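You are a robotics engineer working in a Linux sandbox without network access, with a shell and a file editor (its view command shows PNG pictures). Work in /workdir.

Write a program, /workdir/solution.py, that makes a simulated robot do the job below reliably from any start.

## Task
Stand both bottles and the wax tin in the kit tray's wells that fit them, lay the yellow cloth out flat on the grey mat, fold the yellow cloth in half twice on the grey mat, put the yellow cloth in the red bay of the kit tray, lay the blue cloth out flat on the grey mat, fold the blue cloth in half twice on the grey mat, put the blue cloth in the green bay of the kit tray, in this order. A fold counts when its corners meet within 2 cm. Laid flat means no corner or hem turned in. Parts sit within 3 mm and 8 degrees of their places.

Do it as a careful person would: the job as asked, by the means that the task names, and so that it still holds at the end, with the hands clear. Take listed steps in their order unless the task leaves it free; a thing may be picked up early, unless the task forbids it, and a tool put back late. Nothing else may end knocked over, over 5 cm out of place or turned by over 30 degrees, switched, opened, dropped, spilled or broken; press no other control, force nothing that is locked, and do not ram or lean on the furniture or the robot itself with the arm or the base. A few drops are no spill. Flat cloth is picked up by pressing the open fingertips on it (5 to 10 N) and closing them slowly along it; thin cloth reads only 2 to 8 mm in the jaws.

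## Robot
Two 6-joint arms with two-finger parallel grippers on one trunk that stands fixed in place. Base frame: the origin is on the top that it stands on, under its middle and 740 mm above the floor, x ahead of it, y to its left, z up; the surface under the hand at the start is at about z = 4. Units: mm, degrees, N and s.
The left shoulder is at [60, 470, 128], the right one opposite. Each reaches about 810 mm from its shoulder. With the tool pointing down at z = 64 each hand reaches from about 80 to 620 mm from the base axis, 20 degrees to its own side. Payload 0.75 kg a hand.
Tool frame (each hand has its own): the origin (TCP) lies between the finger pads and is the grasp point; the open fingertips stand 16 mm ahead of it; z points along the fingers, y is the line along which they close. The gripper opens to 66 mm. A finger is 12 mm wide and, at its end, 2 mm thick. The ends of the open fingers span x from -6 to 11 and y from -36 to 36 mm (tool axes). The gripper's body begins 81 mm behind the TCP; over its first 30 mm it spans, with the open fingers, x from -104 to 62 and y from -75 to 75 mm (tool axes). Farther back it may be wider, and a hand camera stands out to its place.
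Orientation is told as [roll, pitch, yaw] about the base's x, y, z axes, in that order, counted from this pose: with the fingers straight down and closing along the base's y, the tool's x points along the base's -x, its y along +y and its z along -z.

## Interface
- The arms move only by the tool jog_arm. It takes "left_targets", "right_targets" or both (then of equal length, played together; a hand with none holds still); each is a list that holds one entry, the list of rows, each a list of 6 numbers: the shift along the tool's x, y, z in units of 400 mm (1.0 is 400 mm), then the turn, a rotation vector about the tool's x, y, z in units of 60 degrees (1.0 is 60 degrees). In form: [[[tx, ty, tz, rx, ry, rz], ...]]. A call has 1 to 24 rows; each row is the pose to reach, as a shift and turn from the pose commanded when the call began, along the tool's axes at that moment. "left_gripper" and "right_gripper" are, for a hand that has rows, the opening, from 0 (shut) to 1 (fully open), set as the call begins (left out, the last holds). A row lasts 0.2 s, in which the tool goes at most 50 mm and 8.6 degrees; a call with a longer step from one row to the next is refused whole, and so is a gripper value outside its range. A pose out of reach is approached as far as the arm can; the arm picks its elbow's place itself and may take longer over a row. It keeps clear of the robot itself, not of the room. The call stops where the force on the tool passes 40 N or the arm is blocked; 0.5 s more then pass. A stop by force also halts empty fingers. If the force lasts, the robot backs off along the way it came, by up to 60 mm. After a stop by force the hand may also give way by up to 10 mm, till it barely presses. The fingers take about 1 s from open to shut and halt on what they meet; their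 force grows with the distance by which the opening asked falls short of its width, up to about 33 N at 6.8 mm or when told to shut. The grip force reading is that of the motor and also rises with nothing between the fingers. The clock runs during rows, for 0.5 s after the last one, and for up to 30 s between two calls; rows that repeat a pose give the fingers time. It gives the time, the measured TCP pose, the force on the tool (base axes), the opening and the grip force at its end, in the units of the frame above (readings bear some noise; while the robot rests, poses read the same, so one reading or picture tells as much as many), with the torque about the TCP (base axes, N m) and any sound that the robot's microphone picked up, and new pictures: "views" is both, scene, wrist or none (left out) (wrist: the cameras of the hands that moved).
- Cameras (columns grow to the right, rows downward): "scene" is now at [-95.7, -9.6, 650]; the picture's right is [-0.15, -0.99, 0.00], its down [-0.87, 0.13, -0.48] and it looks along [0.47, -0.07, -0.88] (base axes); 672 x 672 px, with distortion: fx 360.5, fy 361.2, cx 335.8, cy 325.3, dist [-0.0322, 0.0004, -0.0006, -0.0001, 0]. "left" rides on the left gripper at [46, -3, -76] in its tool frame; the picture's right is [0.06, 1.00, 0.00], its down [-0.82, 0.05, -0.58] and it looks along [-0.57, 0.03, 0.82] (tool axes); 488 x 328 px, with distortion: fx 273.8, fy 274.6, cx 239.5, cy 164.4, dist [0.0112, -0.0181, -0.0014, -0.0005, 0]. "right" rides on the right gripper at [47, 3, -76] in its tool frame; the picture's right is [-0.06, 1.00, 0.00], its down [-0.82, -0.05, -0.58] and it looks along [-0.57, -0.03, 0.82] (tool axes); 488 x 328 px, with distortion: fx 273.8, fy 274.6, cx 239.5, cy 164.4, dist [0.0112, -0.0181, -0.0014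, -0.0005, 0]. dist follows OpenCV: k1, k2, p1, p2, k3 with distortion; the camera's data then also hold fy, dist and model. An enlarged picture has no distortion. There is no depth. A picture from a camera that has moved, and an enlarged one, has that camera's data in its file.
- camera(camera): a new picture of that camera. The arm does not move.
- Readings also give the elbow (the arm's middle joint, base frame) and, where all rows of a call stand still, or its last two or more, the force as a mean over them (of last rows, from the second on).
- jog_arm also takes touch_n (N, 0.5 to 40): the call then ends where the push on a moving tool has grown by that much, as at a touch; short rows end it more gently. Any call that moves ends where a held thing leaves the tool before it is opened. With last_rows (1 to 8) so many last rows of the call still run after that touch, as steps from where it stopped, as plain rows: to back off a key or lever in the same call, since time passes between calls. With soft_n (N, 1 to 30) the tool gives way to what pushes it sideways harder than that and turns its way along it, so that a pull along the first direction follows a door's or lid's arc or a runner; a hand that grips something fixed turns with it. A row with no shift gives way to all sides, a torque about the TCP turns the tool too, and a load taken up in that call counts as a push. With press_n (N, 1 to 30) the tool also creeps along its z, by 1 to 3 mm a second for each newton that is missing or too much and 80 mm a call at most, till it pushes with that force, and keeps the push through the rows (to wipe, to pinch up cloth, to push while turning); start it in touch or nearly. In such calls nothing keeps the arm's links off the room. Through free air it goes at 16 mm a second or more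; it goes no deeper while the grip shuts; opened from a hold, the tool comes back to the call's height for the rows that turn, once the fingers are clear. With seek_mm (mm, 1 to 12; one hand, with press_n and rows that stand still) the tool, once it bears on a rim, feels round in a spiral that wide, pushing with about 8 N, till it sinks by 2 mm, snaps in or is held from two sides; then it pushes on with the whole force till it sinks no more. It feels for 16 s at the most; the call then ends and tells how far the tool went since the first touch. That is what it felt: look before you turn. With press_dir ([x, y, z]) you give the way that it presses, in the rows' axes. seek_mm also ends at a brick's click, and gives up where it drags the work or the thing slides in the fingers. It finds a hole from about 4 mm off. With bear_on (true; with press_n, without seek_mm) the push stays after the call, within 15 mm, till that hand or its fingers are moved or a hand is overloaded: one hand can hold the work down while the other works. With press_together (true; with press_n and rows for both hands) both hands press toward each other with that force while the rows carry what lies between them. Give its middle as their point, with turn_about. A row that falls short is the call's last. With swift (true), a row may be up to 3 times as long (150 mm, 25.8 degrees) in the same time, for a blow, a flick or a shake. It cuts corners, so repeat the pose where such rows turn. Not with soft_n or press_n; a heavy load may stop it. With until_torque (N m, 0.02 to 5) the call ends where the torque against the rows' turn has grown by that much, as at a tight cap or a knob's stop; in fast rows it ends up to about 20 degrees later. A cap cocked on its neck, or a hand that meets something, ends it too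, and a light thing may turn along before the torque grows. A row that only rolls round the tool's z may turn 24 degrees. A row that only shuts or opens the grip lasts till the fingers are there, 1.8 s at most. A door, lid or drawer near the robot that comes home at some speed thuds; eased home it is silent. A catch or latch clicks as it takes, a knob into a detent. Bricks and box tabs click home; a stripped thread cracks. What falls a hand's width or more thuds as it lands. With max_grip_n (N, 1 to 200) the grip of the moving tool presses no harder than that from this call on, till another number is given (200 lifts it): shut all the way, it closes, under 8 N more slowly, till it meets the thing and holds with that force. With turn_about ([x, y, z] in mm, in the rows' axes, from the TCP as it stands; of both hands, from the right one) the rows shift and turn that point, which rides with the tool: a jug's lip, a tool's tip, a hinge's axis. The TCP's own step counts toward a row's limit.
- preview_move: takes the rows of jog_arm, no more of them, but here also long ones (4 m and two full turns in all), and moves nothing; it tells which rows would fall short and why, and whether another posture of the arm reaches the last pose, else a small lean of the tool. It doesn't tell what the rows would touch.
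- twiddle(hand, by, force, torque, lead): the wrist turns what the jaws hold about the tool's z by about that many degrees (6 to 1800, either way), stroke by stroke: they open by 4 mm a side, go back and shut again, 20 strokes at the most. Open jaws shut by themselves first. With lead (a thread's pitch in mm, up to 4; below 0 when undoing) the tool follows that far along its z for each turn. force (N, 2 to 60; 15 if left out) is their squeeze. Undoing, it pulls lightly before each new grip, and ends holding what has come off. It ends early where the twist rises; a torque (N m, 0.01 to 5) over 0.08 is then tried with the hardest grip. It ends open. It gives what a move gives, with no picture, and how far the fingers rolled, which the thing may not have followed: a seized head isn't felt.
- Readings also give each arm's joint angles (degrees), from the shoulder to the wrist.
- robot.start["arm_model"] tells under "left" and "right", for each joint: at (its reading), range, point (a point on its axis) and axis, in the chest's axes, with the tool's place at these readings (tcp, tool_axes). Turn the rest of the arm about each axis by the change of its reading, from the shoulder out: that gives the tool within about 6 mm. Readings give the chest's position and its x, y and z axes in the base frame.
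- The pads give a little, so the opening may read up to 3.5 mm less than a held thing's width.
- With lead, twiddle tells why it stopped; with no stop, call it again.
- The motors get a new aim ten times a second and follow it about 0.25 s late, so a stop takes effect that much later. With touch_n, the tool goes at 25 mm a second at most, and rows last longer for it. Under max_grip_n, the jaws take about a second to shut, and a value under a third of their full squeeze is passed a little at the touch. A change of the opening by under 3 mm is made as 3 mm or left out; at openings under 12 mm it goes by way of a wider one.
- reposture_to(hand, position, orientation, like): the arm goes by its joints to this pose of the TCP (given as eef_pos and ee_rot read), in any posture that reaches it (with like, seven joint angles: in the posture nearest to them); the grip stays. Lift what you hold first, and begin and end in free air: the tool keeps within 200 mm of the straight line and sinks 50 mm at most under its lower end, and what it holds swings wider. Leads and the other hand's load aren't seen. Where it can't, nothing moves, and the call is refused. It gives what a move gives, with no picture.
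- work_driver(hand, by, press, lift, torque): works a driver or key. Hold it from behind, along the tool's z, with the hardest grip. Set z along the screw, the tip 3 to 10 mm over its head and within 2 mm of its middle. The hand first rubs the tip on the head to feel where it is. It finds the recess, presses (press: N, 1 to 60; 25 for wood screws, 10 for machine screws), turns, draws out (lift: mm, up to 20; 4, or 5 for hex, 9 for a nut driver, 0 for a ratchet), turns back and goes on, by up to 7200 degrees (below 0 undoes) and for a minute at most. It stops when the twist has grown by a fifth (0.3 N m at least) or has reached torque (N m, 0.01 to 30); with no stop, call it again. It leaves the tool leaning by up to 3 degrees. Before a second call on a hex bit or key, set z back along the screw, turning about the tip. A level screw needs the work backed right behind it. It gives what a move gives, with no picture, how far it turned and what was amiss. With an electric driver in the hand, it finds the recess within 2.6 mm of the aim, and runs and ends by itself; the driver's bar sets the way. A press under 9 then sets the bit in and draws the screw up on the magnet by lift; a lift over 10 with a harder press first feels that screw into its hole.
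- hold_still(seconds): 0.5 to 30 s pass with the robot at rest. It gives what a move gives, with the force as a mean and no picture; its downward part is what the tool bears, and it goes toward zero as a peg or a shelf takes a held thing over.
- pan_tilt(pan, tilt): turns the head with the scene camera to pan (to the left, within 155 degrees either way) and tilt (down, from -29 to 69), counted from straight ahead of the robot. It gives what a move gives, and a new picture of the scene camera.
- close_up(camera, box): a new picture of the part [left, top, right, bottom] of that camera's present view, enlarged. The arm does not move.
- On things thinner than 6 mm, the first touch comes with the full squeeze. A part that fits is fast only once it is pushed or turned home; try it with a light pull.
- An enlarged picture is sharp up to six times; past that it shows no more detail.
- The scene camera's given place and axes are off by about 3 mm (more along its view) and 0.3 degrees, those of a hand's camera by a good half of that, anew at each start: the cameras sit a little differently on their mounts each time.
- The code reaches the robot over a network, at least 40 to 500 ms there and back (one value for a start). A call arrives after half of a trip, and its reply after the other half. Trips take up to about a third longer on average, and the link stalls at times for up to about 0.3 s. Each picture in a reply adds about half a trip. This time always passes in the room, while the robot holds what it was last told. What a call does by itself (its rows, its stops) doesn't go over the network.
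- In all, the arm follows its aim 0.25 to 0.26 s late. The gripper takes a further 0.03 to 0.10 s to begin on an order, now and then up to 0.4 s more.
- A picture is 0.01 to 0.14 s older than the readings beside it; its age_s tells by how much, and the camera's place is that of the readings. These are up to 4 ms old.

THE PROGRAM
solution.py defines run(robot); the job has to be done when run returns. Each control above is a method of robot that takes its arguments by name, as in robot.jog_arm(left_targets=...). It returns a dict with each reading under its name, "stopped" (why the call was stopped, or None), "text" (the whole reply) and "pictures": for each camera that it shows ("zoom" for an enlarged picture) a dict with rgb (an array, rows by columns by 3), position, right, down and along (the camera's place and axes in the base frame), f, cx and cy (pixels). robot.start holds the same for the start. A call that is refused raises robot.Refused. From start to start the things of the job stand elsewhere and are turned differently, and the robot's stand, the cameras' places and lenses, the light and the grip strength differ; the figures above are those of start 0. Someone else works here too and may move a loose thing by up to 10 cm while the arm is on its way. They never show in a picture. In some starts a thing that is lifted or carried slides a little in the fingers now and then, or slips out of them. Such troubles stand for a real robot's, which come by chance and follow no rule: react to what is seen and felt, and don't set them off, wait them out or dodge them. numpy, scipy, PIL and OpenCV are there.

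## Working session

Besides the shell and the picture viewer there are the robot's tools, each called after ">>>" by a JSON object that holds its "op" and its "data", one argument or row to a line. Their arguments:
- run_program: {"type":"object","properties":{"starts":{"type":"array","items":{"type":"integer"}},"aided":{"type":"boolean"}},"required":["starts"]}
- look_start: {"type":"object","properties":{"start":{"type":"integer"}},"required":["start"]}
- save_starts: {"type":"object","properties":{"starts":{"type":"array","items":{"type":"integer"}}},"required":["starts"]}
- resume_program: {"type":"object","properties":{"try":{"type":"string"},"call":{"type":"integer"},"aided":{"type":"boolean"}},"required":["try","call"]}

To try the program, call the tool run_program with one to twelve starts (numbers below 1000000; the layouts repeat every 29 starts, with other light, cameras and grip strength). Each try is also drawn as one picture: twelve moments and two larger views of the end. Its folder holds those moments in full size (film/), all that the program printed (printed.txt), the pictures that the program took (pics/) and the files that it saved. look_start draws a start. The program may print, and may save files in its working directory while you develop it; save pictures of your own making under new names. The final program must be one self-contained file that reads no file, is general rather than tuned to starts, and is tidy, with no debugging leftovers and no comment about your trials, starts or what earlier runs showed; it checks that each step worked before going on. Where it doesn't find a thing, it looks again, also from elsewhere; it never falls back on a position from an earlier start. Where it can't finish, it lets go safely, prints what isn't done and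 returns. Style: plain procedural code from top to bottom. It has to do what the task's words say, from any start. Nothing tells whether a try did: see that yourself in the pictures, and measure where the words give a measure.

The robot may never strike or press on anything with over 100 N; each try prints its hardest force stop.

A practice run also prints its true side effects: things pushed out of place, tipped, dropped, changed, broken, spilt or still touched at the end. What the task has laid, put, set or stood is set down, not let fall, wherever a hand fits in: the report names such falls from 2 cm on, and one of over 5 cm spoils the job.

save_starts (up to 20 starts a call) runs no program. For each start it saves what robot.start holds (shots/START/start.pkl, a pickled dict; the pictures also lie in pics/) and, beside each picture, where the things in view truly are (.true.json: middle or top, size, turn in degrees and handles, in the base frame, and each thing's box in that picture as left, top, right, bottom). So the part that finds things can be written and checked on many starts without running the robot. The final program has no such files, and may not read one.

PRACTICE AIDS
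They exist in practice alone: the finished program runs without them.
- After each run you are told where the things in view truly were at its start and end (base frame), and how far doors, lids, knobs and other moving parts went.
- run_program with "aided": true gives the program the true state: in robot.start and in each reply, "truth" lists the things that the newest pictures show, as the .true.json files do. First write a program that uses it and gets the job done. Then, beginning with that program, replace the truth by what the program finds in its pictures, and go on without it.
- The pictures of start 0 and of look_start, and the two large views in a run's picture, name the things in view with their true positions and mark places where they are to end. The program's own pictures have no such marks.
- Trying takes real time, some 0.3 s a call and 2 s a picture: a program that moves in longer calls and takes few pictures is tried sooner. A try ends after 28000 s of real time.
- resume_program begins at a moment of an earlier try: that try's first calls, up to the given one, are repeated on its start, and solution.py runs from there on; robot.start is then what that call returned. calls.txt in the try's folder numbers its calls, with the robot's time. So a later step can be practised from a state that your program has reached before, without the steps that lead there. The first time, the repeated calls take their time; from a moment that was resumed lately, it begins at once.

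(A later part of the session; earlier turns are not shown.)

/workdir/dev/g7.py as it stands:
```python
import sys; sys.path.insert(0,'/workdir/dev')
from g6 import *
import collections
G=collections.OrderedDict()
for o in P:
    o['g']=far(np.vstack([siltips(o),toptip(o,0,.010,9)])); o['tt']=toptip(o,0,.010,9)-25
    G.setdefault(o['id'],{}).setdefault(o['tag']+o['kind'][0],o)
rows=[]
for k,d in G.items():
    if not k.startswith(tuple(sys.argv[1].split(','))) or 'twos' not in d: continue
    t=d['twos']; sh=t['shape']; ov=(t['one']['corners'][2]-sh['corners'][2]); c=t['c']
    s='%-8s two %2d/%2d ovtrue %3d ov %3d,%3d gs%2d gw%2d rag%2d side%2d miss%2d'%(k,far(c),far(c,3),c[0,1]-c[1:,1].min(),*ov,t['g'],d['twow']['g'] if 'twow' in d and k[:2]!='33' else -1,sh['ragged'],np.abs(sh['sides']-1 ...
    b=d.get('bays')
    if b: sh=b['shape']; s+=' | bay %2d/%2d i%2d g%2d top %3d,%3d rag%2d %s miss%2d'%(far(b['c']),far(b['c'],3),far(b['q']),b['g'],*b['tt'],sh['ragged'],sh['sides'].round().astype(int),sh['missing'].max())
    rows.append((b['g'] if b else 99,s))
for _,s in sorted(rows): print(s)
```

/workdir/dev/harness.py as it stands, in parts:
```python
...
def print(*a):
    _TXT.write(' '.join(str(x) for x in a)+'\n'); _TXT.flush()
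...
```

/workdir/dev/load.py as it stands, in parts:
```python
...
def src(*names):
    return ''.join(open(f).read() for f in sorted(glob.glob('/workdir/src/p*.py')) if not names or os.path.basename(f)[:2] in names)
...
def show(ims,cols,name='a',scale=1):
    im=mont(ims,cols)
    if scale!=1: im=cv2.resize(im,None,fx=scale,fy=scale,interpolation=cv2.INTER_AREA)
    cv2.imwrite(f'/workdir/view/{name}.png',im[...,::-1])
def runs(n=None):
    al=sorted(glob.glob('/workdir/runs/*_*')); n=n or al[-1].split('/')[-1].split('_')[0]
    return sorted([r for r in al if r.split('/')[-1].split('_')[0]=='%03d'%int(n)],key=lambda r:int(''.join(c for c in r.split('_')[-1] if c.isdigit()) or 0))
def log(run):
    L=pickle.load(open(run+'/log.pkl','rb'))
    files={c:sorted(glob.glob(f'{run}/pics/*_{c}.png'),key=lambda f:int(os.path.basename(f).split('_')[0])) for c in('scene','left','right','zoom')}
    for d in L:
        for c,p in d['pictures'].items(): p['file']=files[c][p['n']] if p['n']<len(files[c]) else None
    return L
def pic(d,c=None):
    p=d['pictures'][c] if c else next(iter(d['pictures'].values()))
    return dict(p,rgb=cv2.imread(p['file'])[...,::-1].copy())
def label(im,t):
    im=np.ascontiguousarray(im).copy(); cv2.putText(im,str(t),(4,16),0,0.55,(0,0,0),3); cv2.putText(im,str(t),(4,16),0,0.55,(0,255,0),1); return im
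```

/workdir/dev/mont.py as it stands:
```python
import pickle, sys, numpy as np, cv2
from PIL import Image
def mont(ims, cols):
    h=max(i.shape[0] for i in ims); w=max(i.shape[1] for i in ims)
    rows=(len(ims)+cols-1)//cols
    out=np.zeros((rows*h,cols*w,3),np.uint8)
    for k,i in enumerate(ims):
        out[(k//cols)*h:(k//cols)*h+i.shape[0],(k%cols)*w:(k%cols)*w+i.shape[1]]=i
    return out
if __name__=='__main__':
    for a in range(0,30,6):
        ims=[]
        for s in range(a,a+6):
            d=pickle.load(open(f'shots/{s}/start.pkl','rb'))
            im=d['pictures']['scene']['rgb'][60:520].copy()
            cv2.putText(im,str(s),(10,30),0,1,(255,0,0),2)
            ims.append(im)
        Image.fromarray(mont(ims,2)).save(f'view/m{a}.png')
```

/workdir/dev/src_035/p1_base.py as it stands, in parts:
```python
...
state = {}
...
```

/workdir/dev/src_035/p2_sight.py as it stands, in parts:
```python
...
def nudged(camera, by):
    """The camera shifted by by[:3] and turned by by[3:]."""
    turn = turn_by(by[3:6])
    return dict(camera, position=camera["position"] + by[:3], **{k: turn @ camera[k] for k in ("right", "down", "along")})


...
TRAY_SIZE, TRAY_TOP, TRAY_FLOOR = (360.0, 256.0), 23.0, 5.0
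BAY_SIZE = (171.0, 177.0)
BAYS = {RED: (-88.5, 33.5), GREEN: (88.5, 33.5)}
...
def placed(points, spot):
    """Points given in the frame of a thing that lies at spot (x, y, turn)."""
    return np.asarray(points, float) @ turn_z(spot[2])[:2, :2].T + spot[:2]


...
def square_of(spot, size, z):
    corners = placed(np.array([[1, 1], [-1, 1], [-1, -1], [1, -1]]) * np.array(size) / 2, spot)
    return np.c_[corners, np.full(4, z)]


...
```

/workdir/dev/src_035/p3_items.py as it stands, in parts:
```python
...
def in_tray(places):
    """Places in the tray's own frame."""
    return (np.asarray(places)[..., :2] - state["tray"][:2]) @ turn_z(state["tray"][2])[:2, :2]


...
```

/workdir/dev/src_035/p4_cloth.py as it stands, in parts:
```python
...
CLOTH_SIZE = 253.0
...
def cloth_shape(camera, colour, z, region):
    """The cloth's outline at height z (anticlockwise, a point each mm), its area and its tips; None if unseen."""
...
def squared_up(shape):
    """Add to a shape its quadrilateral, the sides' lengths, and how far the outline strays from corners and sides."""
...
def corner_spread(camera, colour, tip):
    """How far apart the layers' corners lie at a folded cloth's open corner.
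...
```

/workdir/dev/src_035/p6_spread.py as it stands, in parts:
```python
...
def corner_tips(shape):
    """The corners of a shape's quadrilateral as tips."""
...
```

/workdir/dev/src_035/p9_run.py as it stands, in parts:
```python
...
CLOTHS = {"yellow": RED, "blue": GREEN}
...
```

```bash
cd /workdir && cat > /tmp/t5.py <<'EOF'
import sys; sys.path.insert(0,'/workdir/dev')
from load import *
exec(src())
ims=[]
for r in runs(35):
    L=log(r); 
    for i,d in enumerate(L):
        if d['what']=='close_up' and 'see_stowed' in d['stack'] and d['stack'][-2:]==['cloth_on_tray','scene_zoom'] or (d['what']=='close_up' and 'see_stowed' in d['stack'] and 'locate_tray' not in d['stack']):
            state.update(pickle.loads(d['state'])); colour=state['colour']; felt=CLOTHS[colour]
            cam=nudged(pic(d),state['scene error'])
            spot = np.r_[placed(BAYS[felt], state["tray"]), state["tray"][2]]
            region = square_of(spot, np.array(BAY_SIZE) + 50, TRAY_TOP)
            s=squared_up(cloth_shape(cam,colour,TRAY_FLOOR+6,region))
            loc=in_tray(s['outline'])-BAYS[felt]; tip=corner_tips(s)[0]
            t=[t for t in d['truth'] if t['name']==colour+' cloth'][0]; c=np.array(t['own_corners'])
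            far=[round(np.linalg.norm((c[:,None]-c)[...,:n],axis=2).max()) for n in (2,3)]
            first='smooth_corner' not in L[i-3]['stack']+L[i-4]['stack']+L[i-5]['stack']
            print(r[-2:],colour[0],first,'area %.3f rag %.0f'%(s['area']/CLOTH_SIZE**2,s['ragged']),s['sides'].round(),s['missing'].round(),'ext',loc.min(0).round(),loc.max(0).round(),'G%.0f'%corner_spread(cam,colour,tip),far)
            if first: ims.append(label(cv2.resize(cam['rgb'],(380,380)),f'{r[-2:]} {far}'))
print(BAY_SIZE); show(ims,5)
EOF
python3 /tmp/t5.py; python3 - <<'EOF'
import sys; sys.path.insert(0,'/workdir/dev')
from load import *
for n in range(8,36):
    rs=runs(n)
    try:
        L=pickle.load(open(rs[0]+'/log.pkl','rb')); t=[d['time'] for d in L if d.get('time')][-1]
        print(n,len(rs),round((L[-1]['wall']-L[0]['wall'])/t,2),end='; ')
    except Exception as e: pass
EOF
```

```text
83 y True area 0.249 rag 3 [124. 132. 132. 117.] [2. 5. 1. 6.] ext [-49. -63.] [94. 78.] G20 [23, 31]
83 b True area 0.242 rag 6 [118. 126. 133. 120.] [5. 1. 3. 3.] ext [-54. -56.] [84. 74.] G18 [23, 31]
83 b False area 0.252 rag 3 [121. 127. 133. 127.] [4. 1. 2. 3.] ext [-67. -52.] [76. 80.] G9 [27, 30]
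83 b False area 0.252 rag 3 [122. 127. 133. 127.] [5. 1. 2. 3.] ext [-76. -50.] [68. 84.] G5 [29, 31]
84 y True area 0.240 rag 3 [128. 130. 130. 109.] [4. 6. 3. 1.] ext [-51. -64.] [79. 71.] G19 [6, 28]
84 y False area 0.247 rag 4 [127. 127. 130. 118.] [2. 3. 2. 1.] ext [-60. -62.] [78. 72.] G17 [9, 21]
84 y False area 0.248 rag 4 [128. 127. 130. 118.] [2. 4. 2. 0.] ext [-61. -62.] [78. 74.] G15 [9, 19]
85 y True area 0.258 rag 2 [128. 134. 138. 117.] [4. 7. 0. 5.] ext [-53. -70.] [91. 77.] G28 [19, 31]
85 b True area 0.249 rag 3 [132. 126. 131. 118.] [5. 6. 1. 6.] ext [-50. -70.] [84. 71.] G16 [9, 25]
85 b False area 0.255 rag 3 [132. 128. 131. 121.] [3. 9. 1. 5.] ext [-68. -61.] [70. 80.] G17 [18, 25]
85 b False area 0.254 rag 3 [133. 125. 130. 122.] [1. 6. 1. 6.] ext [-77. -58.] [62. 83.] G11 [24, 25]
86 y True area 0.233 rag 4 [120. 127. 132. 109.] [2. 4. 4. 0.] ext [-51. -58.] [80. 71.] G23 [22, 36]
86 y False area 0.245 rag 3 [122. 126. 131. 121.] [1. 1. 3. 0.] ext [-55. -57.] [79. 73.] G23 [13, 26]
86 y False area 0.246 rag 2 [122. 126. 131. 122.] [1. 1. 3. 1.] ext [-57. -57.] [79. 74.] G10 [7, 17]
86 b True area 0.244 rag 3 [130. 133. 129. 110.] [2. 8. 1. 2.] ext [-53. -63.] [83. 69.] G15 [11, 12]
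86 b False area 0.247 rag 4 [128. 128. 130. 117.] [4. 4. 1. 2.] ext [-61. -60.] [77. 79.] G10 [11, 12]
86 b False area 0.251 rag 5 [128. 125. 129. 122.] [3. 2. 0. 1.] ext [-70. -59.] [74. 81.] G9 [26, 26]
88 y True area 0.247 rag 5 [131. 135. 127. 113.] [8. 6. 3. 2.] ext [-47. -65.] [87. 71.] G33 [25, 26]
88 y False area 0.257 rag 3 [133. 133. 128. 123.] [14.  4.  3.  0.] ext [-54. -63.] [88. 72.] G21 [22, 23]
88 y False area 0.258 rag 3 [133. 133. 127. 124.] [14.  4.  3.  0.] ext [-55. -65.] [88. 73.] G24 [23, 23]
88 b True area 0.238 rag 5 [124. 134. 130. 104.] [0. 6. 1. 1.] ext [-54. -61.] [81. 69.] G31 [10, 30]
88 b False area 0.243 rag 7 [122. 132. 130. 114.] [1. 3. 0. 1.] ext [-54. -61.] [81. 69.] G16 [11, 18]
88 b False area 0.246 rag 6 [122. 128. 130. 120.] [1. 1. 0. 1.] ext [-56. -60.] [81. 70.] G11 [11, 13]
89 y True area 0.249 rag 4 [129. 139. 133. 105.] [6. 7. 2. 1.] ext [-42. -67.] [100.  75.] G18 [14, 28]
89 b True area 0.239 rag 4 [121. 125. 131. 114.] [0. 2. 2. 1.] ext [-55. -66.] [79. 65.] G20 [11, 19]
89 b False area 0.250 rag 4 [124. 126. 130. 124.] [2. 1. 2. 0.] ext [-59. -61.] [77. 70.] G18 [11, 17]
89 b False area 0.251 rag 4 [124. 127. 130. 124.] [2. 0. 2. 1.] ext [-64. -56.] [72. 73.] G12 [9, 13]
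90 y True area 0.265 rag 2 [118. 130. 143. 134.] [ 0.  4.  1. 14.] ext [-64. -65.] [101.  84.] G3 [25, 26]
90 b True area 0.229 rag 6 [111. 117. 147. 117.] [8. 2. 9. 4.] ext [-58. -68.] [93. 71.] G25 [13, 22]
93 y True area 0.250 rag 4 [122. 138. 139. 110.] [7. 5. 3. 6.] ext [-45. -60.] [105.  85.] G9 [26, 29]
93 b True area 0.245 rag 4 [124. 133. 131. 114.] [0. 8. 2. 5.] ext [-54. -62.] [84. 70.] G25 [15, 17]
93 b False area 0.254 rag 2 [126. 128. 129. 126.] [3. 6. 2. 6.] ext [-58. -61.] [80. 71.] G20 [12, 14]
93 b False area 0.255 rag 2 [127. 128. 129. 128.] [4. 6. 1. 6.] ext [-61. -64.] [80. 72.] G18 [11, 13]
(171.0, 177.0)
8 6 0.81; 9 6 1.18; 10 2 1.48; 11 6 1.62; 12 8 1.43; 13 10 1.61; 14 1 1.3; 15 1 1.52; 16 12 2.02; 17 12 1.03; 18 12 1.64; 19 12 2.36; 20 12 1.85; 21 12 2.89; 22 12 2.6; 23 12 1.81; 24 12 2.24; 25 12 2.09; 26 12 1.8; 27 12 1.57; 28 12 2.13; 29 12 1.84; 30 12 1.97; 31 8 1.78; 32 12 1.86; 33 12 1.71; 34 12 1.75; 35 12 1.76; 
```

View /workdir/view/a.png

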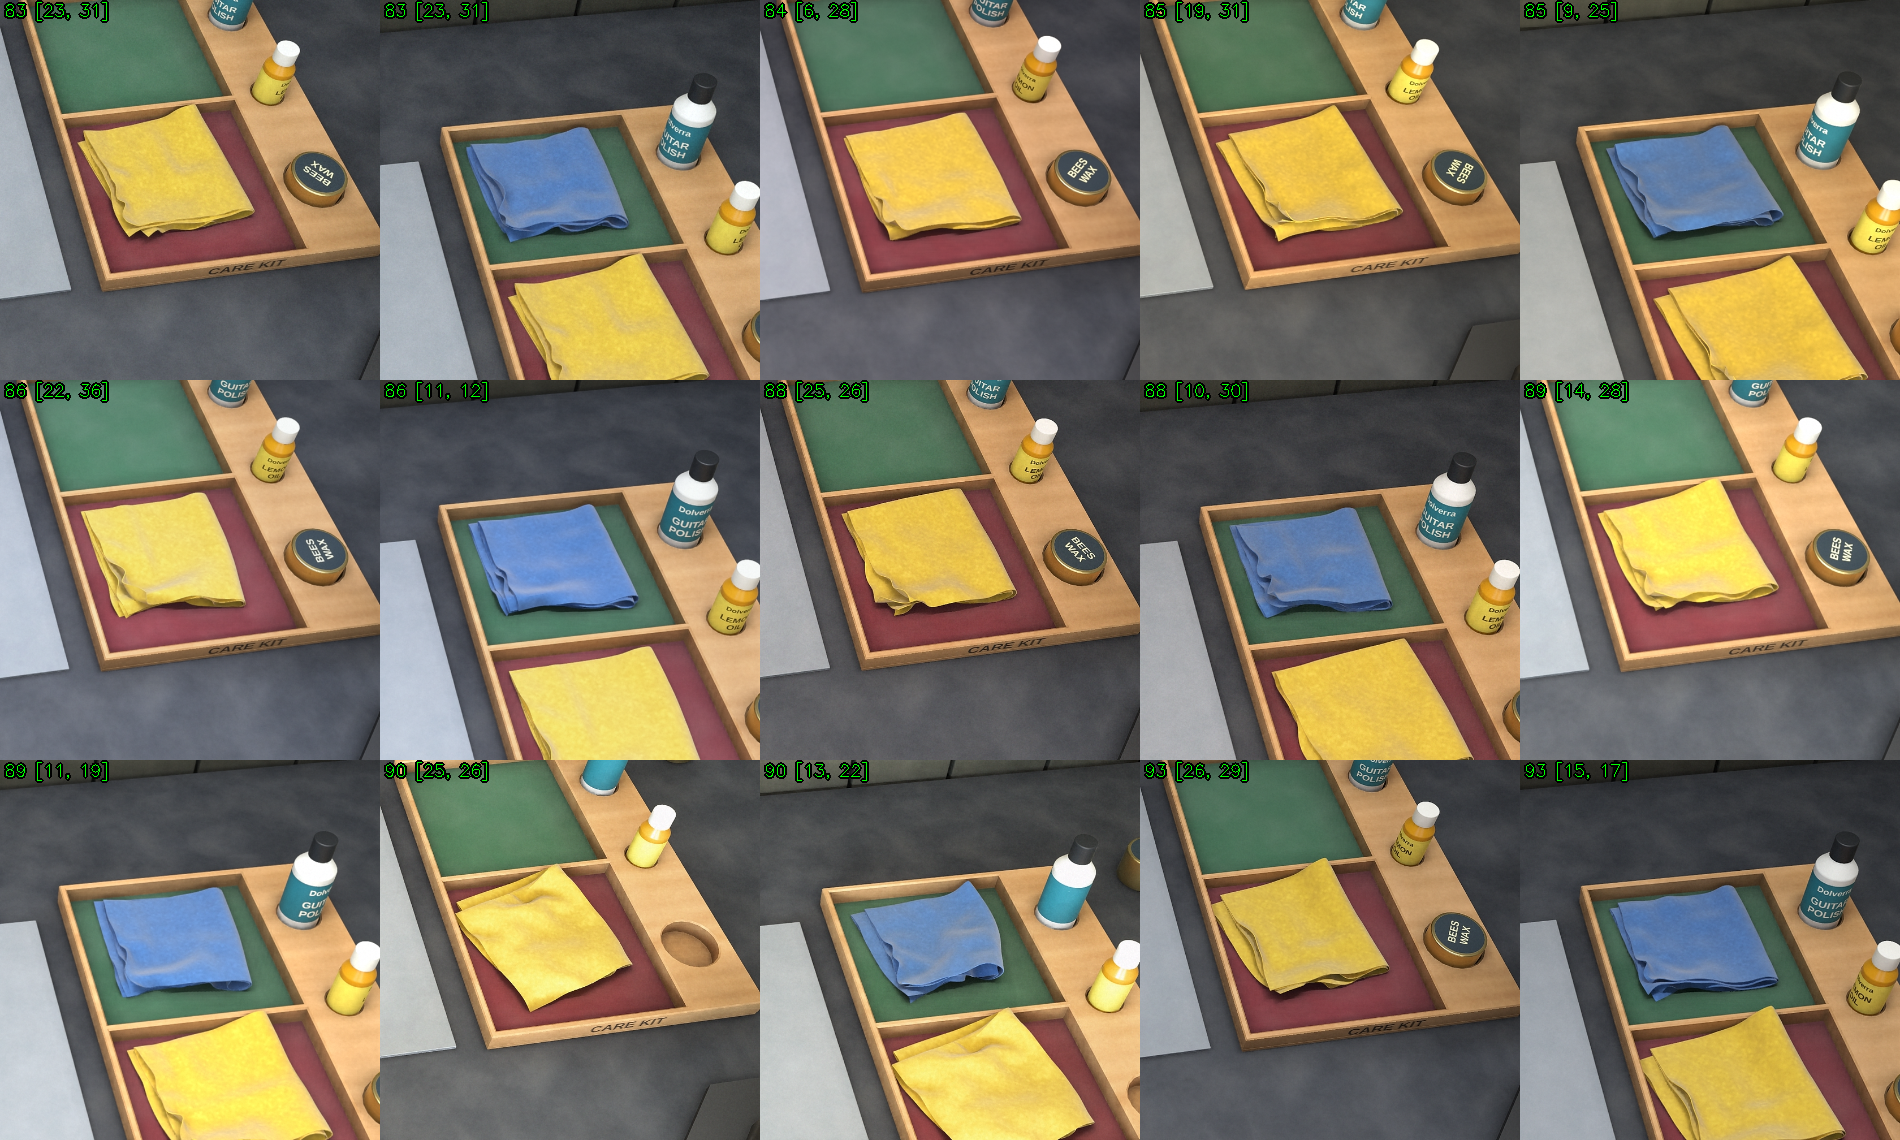

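```bash
cd /workdir && cat > /tmp/t6.py <<'EOF'
import re,glob,numpy as np
np.set_printoptions(linewidth=200,suppress=True,precision=0)
rows=[]
for run in ('033','034','035'):
  for d in sorted(glob.glob(f'/workdir/runs/{run}_start*')):
    two=None; gaps=[]; ph=''
    for l in open(d+'/log.txt'):
        l=l.strip()
        if l.startswith('CASE'): two=None; col=l.split()[2][0]
        if l in('FOLD1','FOLD2','STOW'): ph=l
        if l.startswith('PINCH') and ph=='STOW': g=float(re.search(r"'r', ([\d.]+)",l).group(1))
        if l.startswith('OWN two'): two=np.array(eval(re.search(r'\[\[.*\]\]',l).group(0)))
        if l.startswith('OWN bay') and two is not None:
            b=np.array(eval(re.search(r'\[\[.*\]\]',l).group(0))); far=lambda c:round(np.linalg.norm(c[:,None,:2]-c[:,:2],axis=2).max())
            r2=(two-two[1])[[0,3,2],:2]; rb=-(b-b[1])[[0,3,2],:2]
            rows.append((g,run+d[-2:]+col,far(two),far(b),r2.ravel(),(rb-r2).ravel(),b[[0,3,2,1],2])); two=None
for r in sorted(rows,key=lambda r:r[0]): print(r[0],r[1],r[2],r[3],'rel',r[4],'change',r[5],'z',r[6])
EOF
python3 /tmp/t6.py; python3 dev/g7.py 33,34 2>/dev/null | head -60
```

```text
33.40.1  two 17/23 ovtrue  13 ov   7,  6 gs 2 gw-1 rag 1 side 3 miss 5 | bay 32/33 i26 g 1 top  -5, -5 rag 4 [117 130 140 120] miss11
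34.74.2  two  7/10 ovtrue   7 ov  11,  2 gs 1 gw 8 rag 3 side 9 miss 3 | bay 13/13 i13 g 3 top   4, -1 rag 3 [ 94 121 139 125] miss10
33.58.4  two  8/12 ovtrue   4 ov   1,  3 gs 1 gw-1 rag 2 side 6 miss 5 | bay 25/26 i18 g 3 top   2, -1 rag 4 [ 94 126 141 130] miss 8
33.37.3  two 21/25 ovtrue  21 ov   5,  7 gs 7 gw-1 rag 3 side 5 miss 5 | bay 35/38 i26 g 4 top   2,  1 rag 6 [124 127 133 122] miss 4
33.40.2  two 11/12 ovtrue   4 ov  -7, -3 gs 1 gw-1 rag 3 side12 miss 6 | bay 16/20 i12 g 6 top   2,  4 rag 4 [120 130 131 120] miss 4
33.38.2  two 10/10 ovtrue   9 ov   0,  5 gs 1 gw-1 rag 2 side 7 miss 8 | bay 20/24 i20 g 8 top   2,  2 rag 3 [118 133 132 111] miss 3
34.79.2  two 12/17 ovtrue  12 ov   0,  2 gs12 gw13 rag 1 side 6 miss 5 | bay 20/24 i19 g 8 top   8,  3 rag 2 [119 139 127 142] miss 7
33.58.2  two  8/14 ovtrue   0 ov   2,  0 gs 4 gw-1 rag 1 side 9 miss 5 | bay 15/18 i17 g 9 top   2, 10 rag 4 [123 133 136 119] miss 6
34.71.3  two 18/21 ovtrue  11 ov   8,  7 gs 9 gw17 rag 2 side 5 miss 3 | bay 21/23 i19 g 9 top   3,  6 rag 2 [116 137 137 119] miss 7
33.58.1  two 16/28 ovtrue   6 ov  -4, -4 gs23 gw-1 rag 1 side11 miss 8 | bay 14/19 i11 g11 top   9, -3 rag 1 [122 126 135 121] miss 5
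34.72.1  two 14/18 ovtrue  -8 ov   0, -1 gs 9 gw21 rag 1 side 6 miss 4 | bay  6/15 i12 g11 top  11,  3 rag 1 [116 139 145 109] miss 2
33.62.2  two 15/20 ovtrue  14 ov   3,  9 gs 9 gw-1 rag 1 side 4 miss 6 | bay 11/20 i13 g12 top   6,  9 rag 5 [118 125 131 120] miss 4
34.70.1  two 17/21 ovtrue  10 ov   6, 10 gs 2 gw19 rag 1 side 2 miss 4 | bay 27/35 i21 g12 top   5,  1 rag 4 [130 126 128 116] miss 9
33.36.3  two 15/22 ovtrue   3 ov  -4, -4 gs 1 gw-1 rag 2 side12 miss 6 | bay 14/14 i14 g13 top  13,  0 rag 1 [119 125 135 124] miss 6
34.75.1  two 22/22 ovtrue  10 ov   4,  2 gs 1 gw20 rag 1 side 3 miss 5 | bay 17/21 i14 g13 top   9,  2 rag 4 [120 141 131 110] miss 5
34.77.2  two 15/22 ovtrue   9 ov  12, 10 gs 3 gw19 rag 1 side 2 miss 3 | bay 19/27 i21 g14 top  12,  3 rag 8 [121 134 130 116] miss 4
34.75.2  two 10/10 ovtrue   5 ov   6,  0 gs 2 gw 8 rag 1 side 4 miss 2 | bay 11/17 i14 g16 top   4,  4 rag 3 [126 131 132 119] miss 7
34.71.1  two 21/21 ovtrue   5 ov  -1,  4 gs 1 gw19 rag 4 side 5 miss 4 | bay 22/22 i21 g18 top  16,  0 rag 4 [120 139 140 123] miss 6
34.74.1  two 13/15 ovtrue   7 ov   6,  5 gs14 gw20 rag 2 side 3 miss 2 | bay 12/23 i20 g18 top  13,  4 rag 4 [128 133 131 106] miss 7
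33.60.4  two 26/27 ovtrue  25 ov   4, 14 gs 2 gw-1 rag 2 side 5 miss 7 | bay 27/31 i32 g19 top   1, 11 rag 2 [106 125 139 117] miss 7
33.39.1  two 26/26 ovtrue  17 ov   7, 12 gs 6 gw-1 rag 2 side 5 miss 6 | bay 36/36 i36 g19 top  14,  7 rag 4 [ 96 126 143 125] miss 8
34.80.2  two 17/17 ovtrue   5 ov   2,  1 gs16 gw15 rag 2 side 6 miss 6 | bay 22/26 i23 g20 top  21, -1 rag 2 [128 132 132 128] miss 8
33.39.2  two  7/15 ovtrue   2 ov   0,  2 gs 7 gw-1 rag 1 side 5 miss 4 | bay 10/26 i22 g20 top  12,  5 rag 3 [124 134 133 109] miss 5
34.77.3  two 23/25 ovtrue -15 ov  -1,  0 gs25 gw28 rag 3 side 9 miss 8 | bay 15/18 i18 g20 top  25,  0 rag 8 [105 140 144 118] miss 4
33.63.1  two  9/18 ovtrue   5 ov   5,  4 gs 1 gw-1 rag 2 side 6 miss 6 | bay 21/33 i24 g21 top   9,  0 rag 6 [110 126 134 114] miss 8
34.73.1  two 23/24 ovtrue  22 ov   1, 16 gs21 gw27 rag 3 side 7 miss15 | bay 21/28 i21 g21 top  25, -2 rag 2 [137 131 133 114] miss 5
33.40.3  two 25/25 ovtrue  17 ov   6, 13 gs23 gw-1 rag 3 side 3 miss 8 | bay 25/25 i22 g22 top   3, 12 rag 8 [121 149 142 105] miss 5
34.76.2  two 13/21 ovtrue  -2 ov   3,  0 gs 2 gw22 rag 2 side 5 miss 2 | bay 10/22 i24 g22 top  15, 10 rag 2 [127 137 131 112] miss 5
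34.71.2  two  8/14 ovtrue   1 ov  -7,  0 gs 1 gw11 rag 2 side12 miss11 | bay 49/49 i48 g22 top  19, 19 rag11 [121 124 133 150] miss17
34.76.1  two 10/18 ovtrue  -1 ov   3,  1 gs 1 gw20 rag 2 side 6 miss 4 | bay 11/24 i20 g23 top  24, 15 rag 4 [126 134 134 107] miss13
34.75.4  two 22/24 ovtrue  21 ov   6, 15 gs12 gw28 rag 2 side 7 miss 7 | bay 20/31 i33 g23 top  17,  8 rag 3 [132 136 132 111] miss 9
34.80.1  two 14/23 ovtrue   6 ov   3,  2 gs 0 gw25 rag 2 side 5 miss 5 | bay 21/33 i32 g24 top  28, -5 rag 2 [120 135 135 100] miss 7
33.61.2  two 25/25 ovtrue  21 ov   5, 10 gs 1 gw-1 rag 3 side 8 miss12 | bay 36/36 i36 g26 top  11,  0 rag 7 [121 128 142 121] miss11
34.74.3  two 19/22 ovtrue   8 ov   6,  2 gs 2 gw26 rag 1 side 5 miss 4 | bay 19/27 i29 g27 top  30,  8 rag 2 [129 142 149 114] miss 5
34.81.1  two 30/30 ovtrue  -1 ov  -6, -2 gs19 gw 3 rag 1 side10 miss11 | bay 32/33 i34 g31 top  37, -2 rag 7 [135 134 139 119] miss 9
34.72.3  two 26/28 ovtrue  -5 ov   7,  0 gs 3 gw33 rag 2 side12 miss 4 | bay 24/32 i39 g31 top  21, 15 rag 6 [131 128 129 113] miss 6
34.79.3  two 19/20 ovtrue   8 ov   8, 10 gs14 gw25 rag 2 side10 miss 6 | bay 23/27 i32 g34 top  34,  4 rag 5 [143 135 143 109] miss15
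34.77.1  two 16/20 ovtrue   3 ov   6,  0 gs20 gw22 rag 2 side 8 miss 2 | bay 45/46 i44 g45 top  38, 11 rag13 [133 127 134 140] miss12
34.73.2  two 24/27 ovtrue   9 ov  -3,  0 gs19 gw17 rag 2 side10 miss12 | bay 42/42 i43 g47 top  48,  2 rag 9 [147 142 124 131] miss17
33.37.2  two 18/26 ovtrue  17 ov   7,  8 gs 3 gw-1 rag 1 side 3 miss 4
33.38.3  two 24/29 ovtrue  10 ov   5,  5 gs15 gw-1 rag 3 side 7 miss10
33.59.2  two 19/24 ovtrue   3 ov   7,  3 gs 5 gw-1 rag 5 side 8 miss 5
33.60.1  two 35/35 ovtrue  34 ov   9, 22 gs16 gw-1 rag 4 side 7 miss 7
33.60.2  two  7/10 ovtrue   6 ov   5,  4 gs 2 gw-1 rag 1 side 5 miss 3
33.61.1  two 15/18 ovtrue  15 ov   0,  8 gs 1 gw-1 rag13 side10 miss14
33.62.1  two 38/38 ovtrue  26 ov   0, 13 gs10 gw-1 rag18 side 8 miss19
33.64.1  two 30/30 ovtrue   6 ov  -5, -3 gs 0 gw-1 rag 3 side16 miss 8
34.72.2  two 42/49 ovtrue   1 ov   5,  1 gs 5 gw20 rag 2 side 5 miss 4Traceback (most recent call last):
  File "/tmp/t6.py", line 11, in <module>
    if l.startswith('PINCH') and ph=='STOW': g=float(re.search(r"'r', ([\d.]+)",l).group(1))
                                                     ^^^^^^^^^^^^^^^^^^^^^^^^^^^^^^^^^^^
AttributeError: 'NoneType' object has no attribute 'group'
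```

```bash
cd /workdir && sed -i "s/if l.startswith('PINCH') and ph=='STOW':/if l.startswith('PINCH') and ph=='STOW' and \"'r'\" in l:/" /tmp/t6.py && python3 /tmp/t6.py
```

```text
2.6 03340y 11 16 rel [ 2 -3 10  4  2 -4] change [  1  -8 -10   1  -2  -2] z [26 14 11 13]
2.6 03359y 75 71 rel [-48  54 -10 -11  -1  -2] change [ 10 -22  14 -14   8  -9] z [13 25 24 23]
2.6 03361y 25 37 rel [ -8  -5   0 -21   1   4] change [42 17 30 22 19 27] z [13 23  6  6]
2.9 03337y 21 36 rel [  3 -21   9 -18   3 -19] change [23 -3 20 -3 16 -3] z [20 21 14  6]
2.9 03338y 10 21 rel [-2 -6  5 -4 -4 -9] change [  8 -10   3 -11  -4 -10] z [24 14 16  6]
2.9 03339y 26 37 rel [-11  -9  -8 -17   0   8] change [ 20  -9  19 -13   4  -2] z [20  6  6  8]
2.9 03362y 16 11 rel [ -3   0  -3 -10  -7 -14] change [ 6 -1  9  4  2  5] z [26 18 10  6]
2.9 03363y 9 21 rel [-7  1 -6 -3 -8 -5] change [ -6 -15  -4 -12  -5 -12] z [33 21 21  6]
2.9 03474b 7 14 rel [-2 -7  0 -1  4 -3] change [ 9 -5  3 -7 -2 -4] z [10 15  6  9]
2.9 03477y 16 45 rel [-10  11 -13  -3   0   7] change [36 25 44 16 35 22] z [20 12  8  6]
2.9 03481y 30 33 rel [-2 30  6 17 -1  1] change [  9  -8  -4  -5  -3 -10] z [25 28 19  6]
3.0 03358b 15 16 rel [ -3 -15   0 -13   5  -6] change [-2  0 -1  0 -4 -3] z [22 17 18 12]
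3.0 03471b 18 22 rel [-11  -2 -18   4  -9 -11] change [12 -5  7  7 10  8] z [22 14 20  9]
3.0 03472y 14 6 rel [-12   8  -4  10  -8   9] change [  8 -11   0 -15   4 -10] z [27 26 12 12]
3.0 03475y 22 18 rel [-21  -7  -7 -10  -1  -5] change [37  0 20 -2 17  6] z [30 25 21 17]
3.0 03476y 11 11 rel [-7  7  0  4  2  1] change [11 -6 11 -2  6 -1] z [40 19 16 22]
3.0 03583y 16 23 rel [-13  -1  -8 -11   3   0] change [  6 -21  10 -10   4  -6] z [26 15 20  6]
3.0 03593y 16 26 rel [  3 -12   1 -12   9 -13] change [  6 -12   7  -7   5  -4] z [21 20 24  8]
3.1 03474b 20 19 rel [-19   2  -7   8  -2  -8] change [19 -2  9  0  2 -3] z [33 28  9  6]
3.1 03480b 18 22 rel [ 2  7  0 12 -5 -5] change [ 11  -6   6  -6   4 -10] z [17  8 22  6]
3.1 03588y 24 25 rel [-11  11 -24  -3  -3   5] change [ 11  -1  13 -10   5  -6] z [27 24 20  6]
3.2 03477y 16 20 rel [-13  -5 -15  -5  -1  -9] change [ 13 -10   5 -12   3  -5] z [29 20 10  6]
3.4 03340b 25 25 rel [-24  -8 -16 -17  -6   2] change [26 -8 26 -6 11 -6] z [17  9  6  6]
3.4 03480y 14 22 rel [-9  7 -4  8 -3 -6] change [17 13  6 -1  3 21] z [38 27 18 13]
3.5 03339y 7 11 rel [-6  4 -4 -1 -6 -2] change [ -3 -10   1  -6   4   1] z [30 16 16  6]
3.6 03336y 16 14 rel [ 1  7 10  8 -1 -3] change [ 9 -7 -8 -8  0 -6] z [16  6 13  6]
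3.6 03340y 18 32 rel [-12 -13  -9 -12  -5 -13] change [39 -5 24  3 23 10] z [16  9  7  7]
3.9 03479b 19 24 rel [-12  11 -17   7 -10  -8] change [14  0 21 -3 18 -4] z [27 21 14  6]
4.0 03360y 27 28 rel [-14 -16  -7 -23 -10 -25] change [24 -9 24  3 24  1] z [31  6  7 15]
4.2 03585y 17 19 rel [-14   9 -13   6  -1  -1] change [ 3 -4  8 -4  8 -1] z [35 29 13  6]
5.8 03586y 9 22 rel [-5  7  0  1  2  1] change [-1 14  0  6  0  5] z [34  9  6  6]
6.0 03586b 8 11 rel [ 0  8 -2  0 -2  2] change [0 3 3 3 2 0] z [12 14 10  7]
6.1 03590b 19 13 rel [-10   3 -12   8   1  -6] change [  0 -11   6 -10   0   2] z [24 23 18  6]
6.2 03476b 14 10 rel [-7 12 -5  6 -4  2] change [ 6 -2  3 -6  6 -1] z [26 15 12  6]
6.3 03358y 17 14 rel [ 8  9 10  3  1 -6] change [ 6 -6 -8  3  2  3] z [19  6  6  6]
6.3 03471b 8 49 rel [-1  1  2  7  1 -1] change [38 10 41 17 31 11] z [30  6  6  6]
6.6 03358b 9 25 rel [ 1 -4  4  4  0 -3] change [24  0 18  2  7  2] z [14 13  7  5]
6.8 03593b 28 15 rel [-27   8 -11  -2  -8   8] change [ 15 -11   9  -6   2  -2] z [17 14  9  6]
7.5 03585b 17 9 rel [-17  -3  -9 -10  -3  -7] change [24  1 15  3  6  0] z [30 13  9  6]
7.6 03472b 26 24 rel [-18  19   0   5  -1   5] change [14  3  3 -6  3  2] z [30 12  7  6]
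7.7 03477b 23 15 rel [-8 22  7 20 -1 15] change [ 14  -8  -1 -11   0  -8] z [23 21 19 12]
7.9 03588b 9 10 rel [-7 -4 -2  1  2 -6] change [3 9 5 9 0 7] z [35 21  7  6]
8.0 03475b 22 20 rel [-15  -9  -8 -21  -7 -11] change [16 -1 10  1 14  2] z [36  6  6  6]
8.2 03474y 13 12 rel [-9  4 -1  6 -2 -7] change [  6 -10   5  -2   8   1] z [29 11 11  6]
8.7 03470y 17 28 rel [-14  -7 -14 -10  -5  -4] change [ 34 -12  38  -3  23  -7] z [29 14  6  6]
8.8 03473y 24 21 rel [  1  -3  -4 -22   1   1] change [19  0 10  5  3  3] z [26  6  8  6]
9.0 03583b 18 23 rel [  8 -13   9 -12  12 -13] change [11  3 14 10 10  9] z [29 24  6  6]
9.0 03590y 15 25 rel [-9 -6 -8  9  1  1] change [31  5 19  9 -4 -4] z [ 6 14  6 15]
9.2 03589b 12 11 rel [-10   7  -3   5  -1   0] change [11  4  3  2  3  3] z [22  9  7  6]
9.6 03471y 21 23 rel [  3   4 -16  -5  -1   7] change [  2 -11  21 -17   2 -13] z [ 6  9 14  6]
9.7 03479y 13 20 rel [ -6 -11   1  -2  -1 -12] change [16 -6 11 -6  0 -8] z [25 24 10 10]
9.8 03473b 24 43 rel [ 8 15  6  3 10 -9] change [ 8 23 -1 17 -1  5] z [21 25 19 10]
9.9 03475b 11 11 rel [-8  1 -4 -5  0  5] change [ 11 -10  12  -3   7  -9] z [19 19  6  6]
9.9 03584y 10 6 rel [-10   1  -5  -7  -3  -2] change [ 5 -5  5  2  3 -2] z [33  7  6  6]
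10.0 03589y 18 14 rel [-18   1  -5   4  -3  -4] change [14 -6 11  1  8  1] z [33 19 22  6]
```

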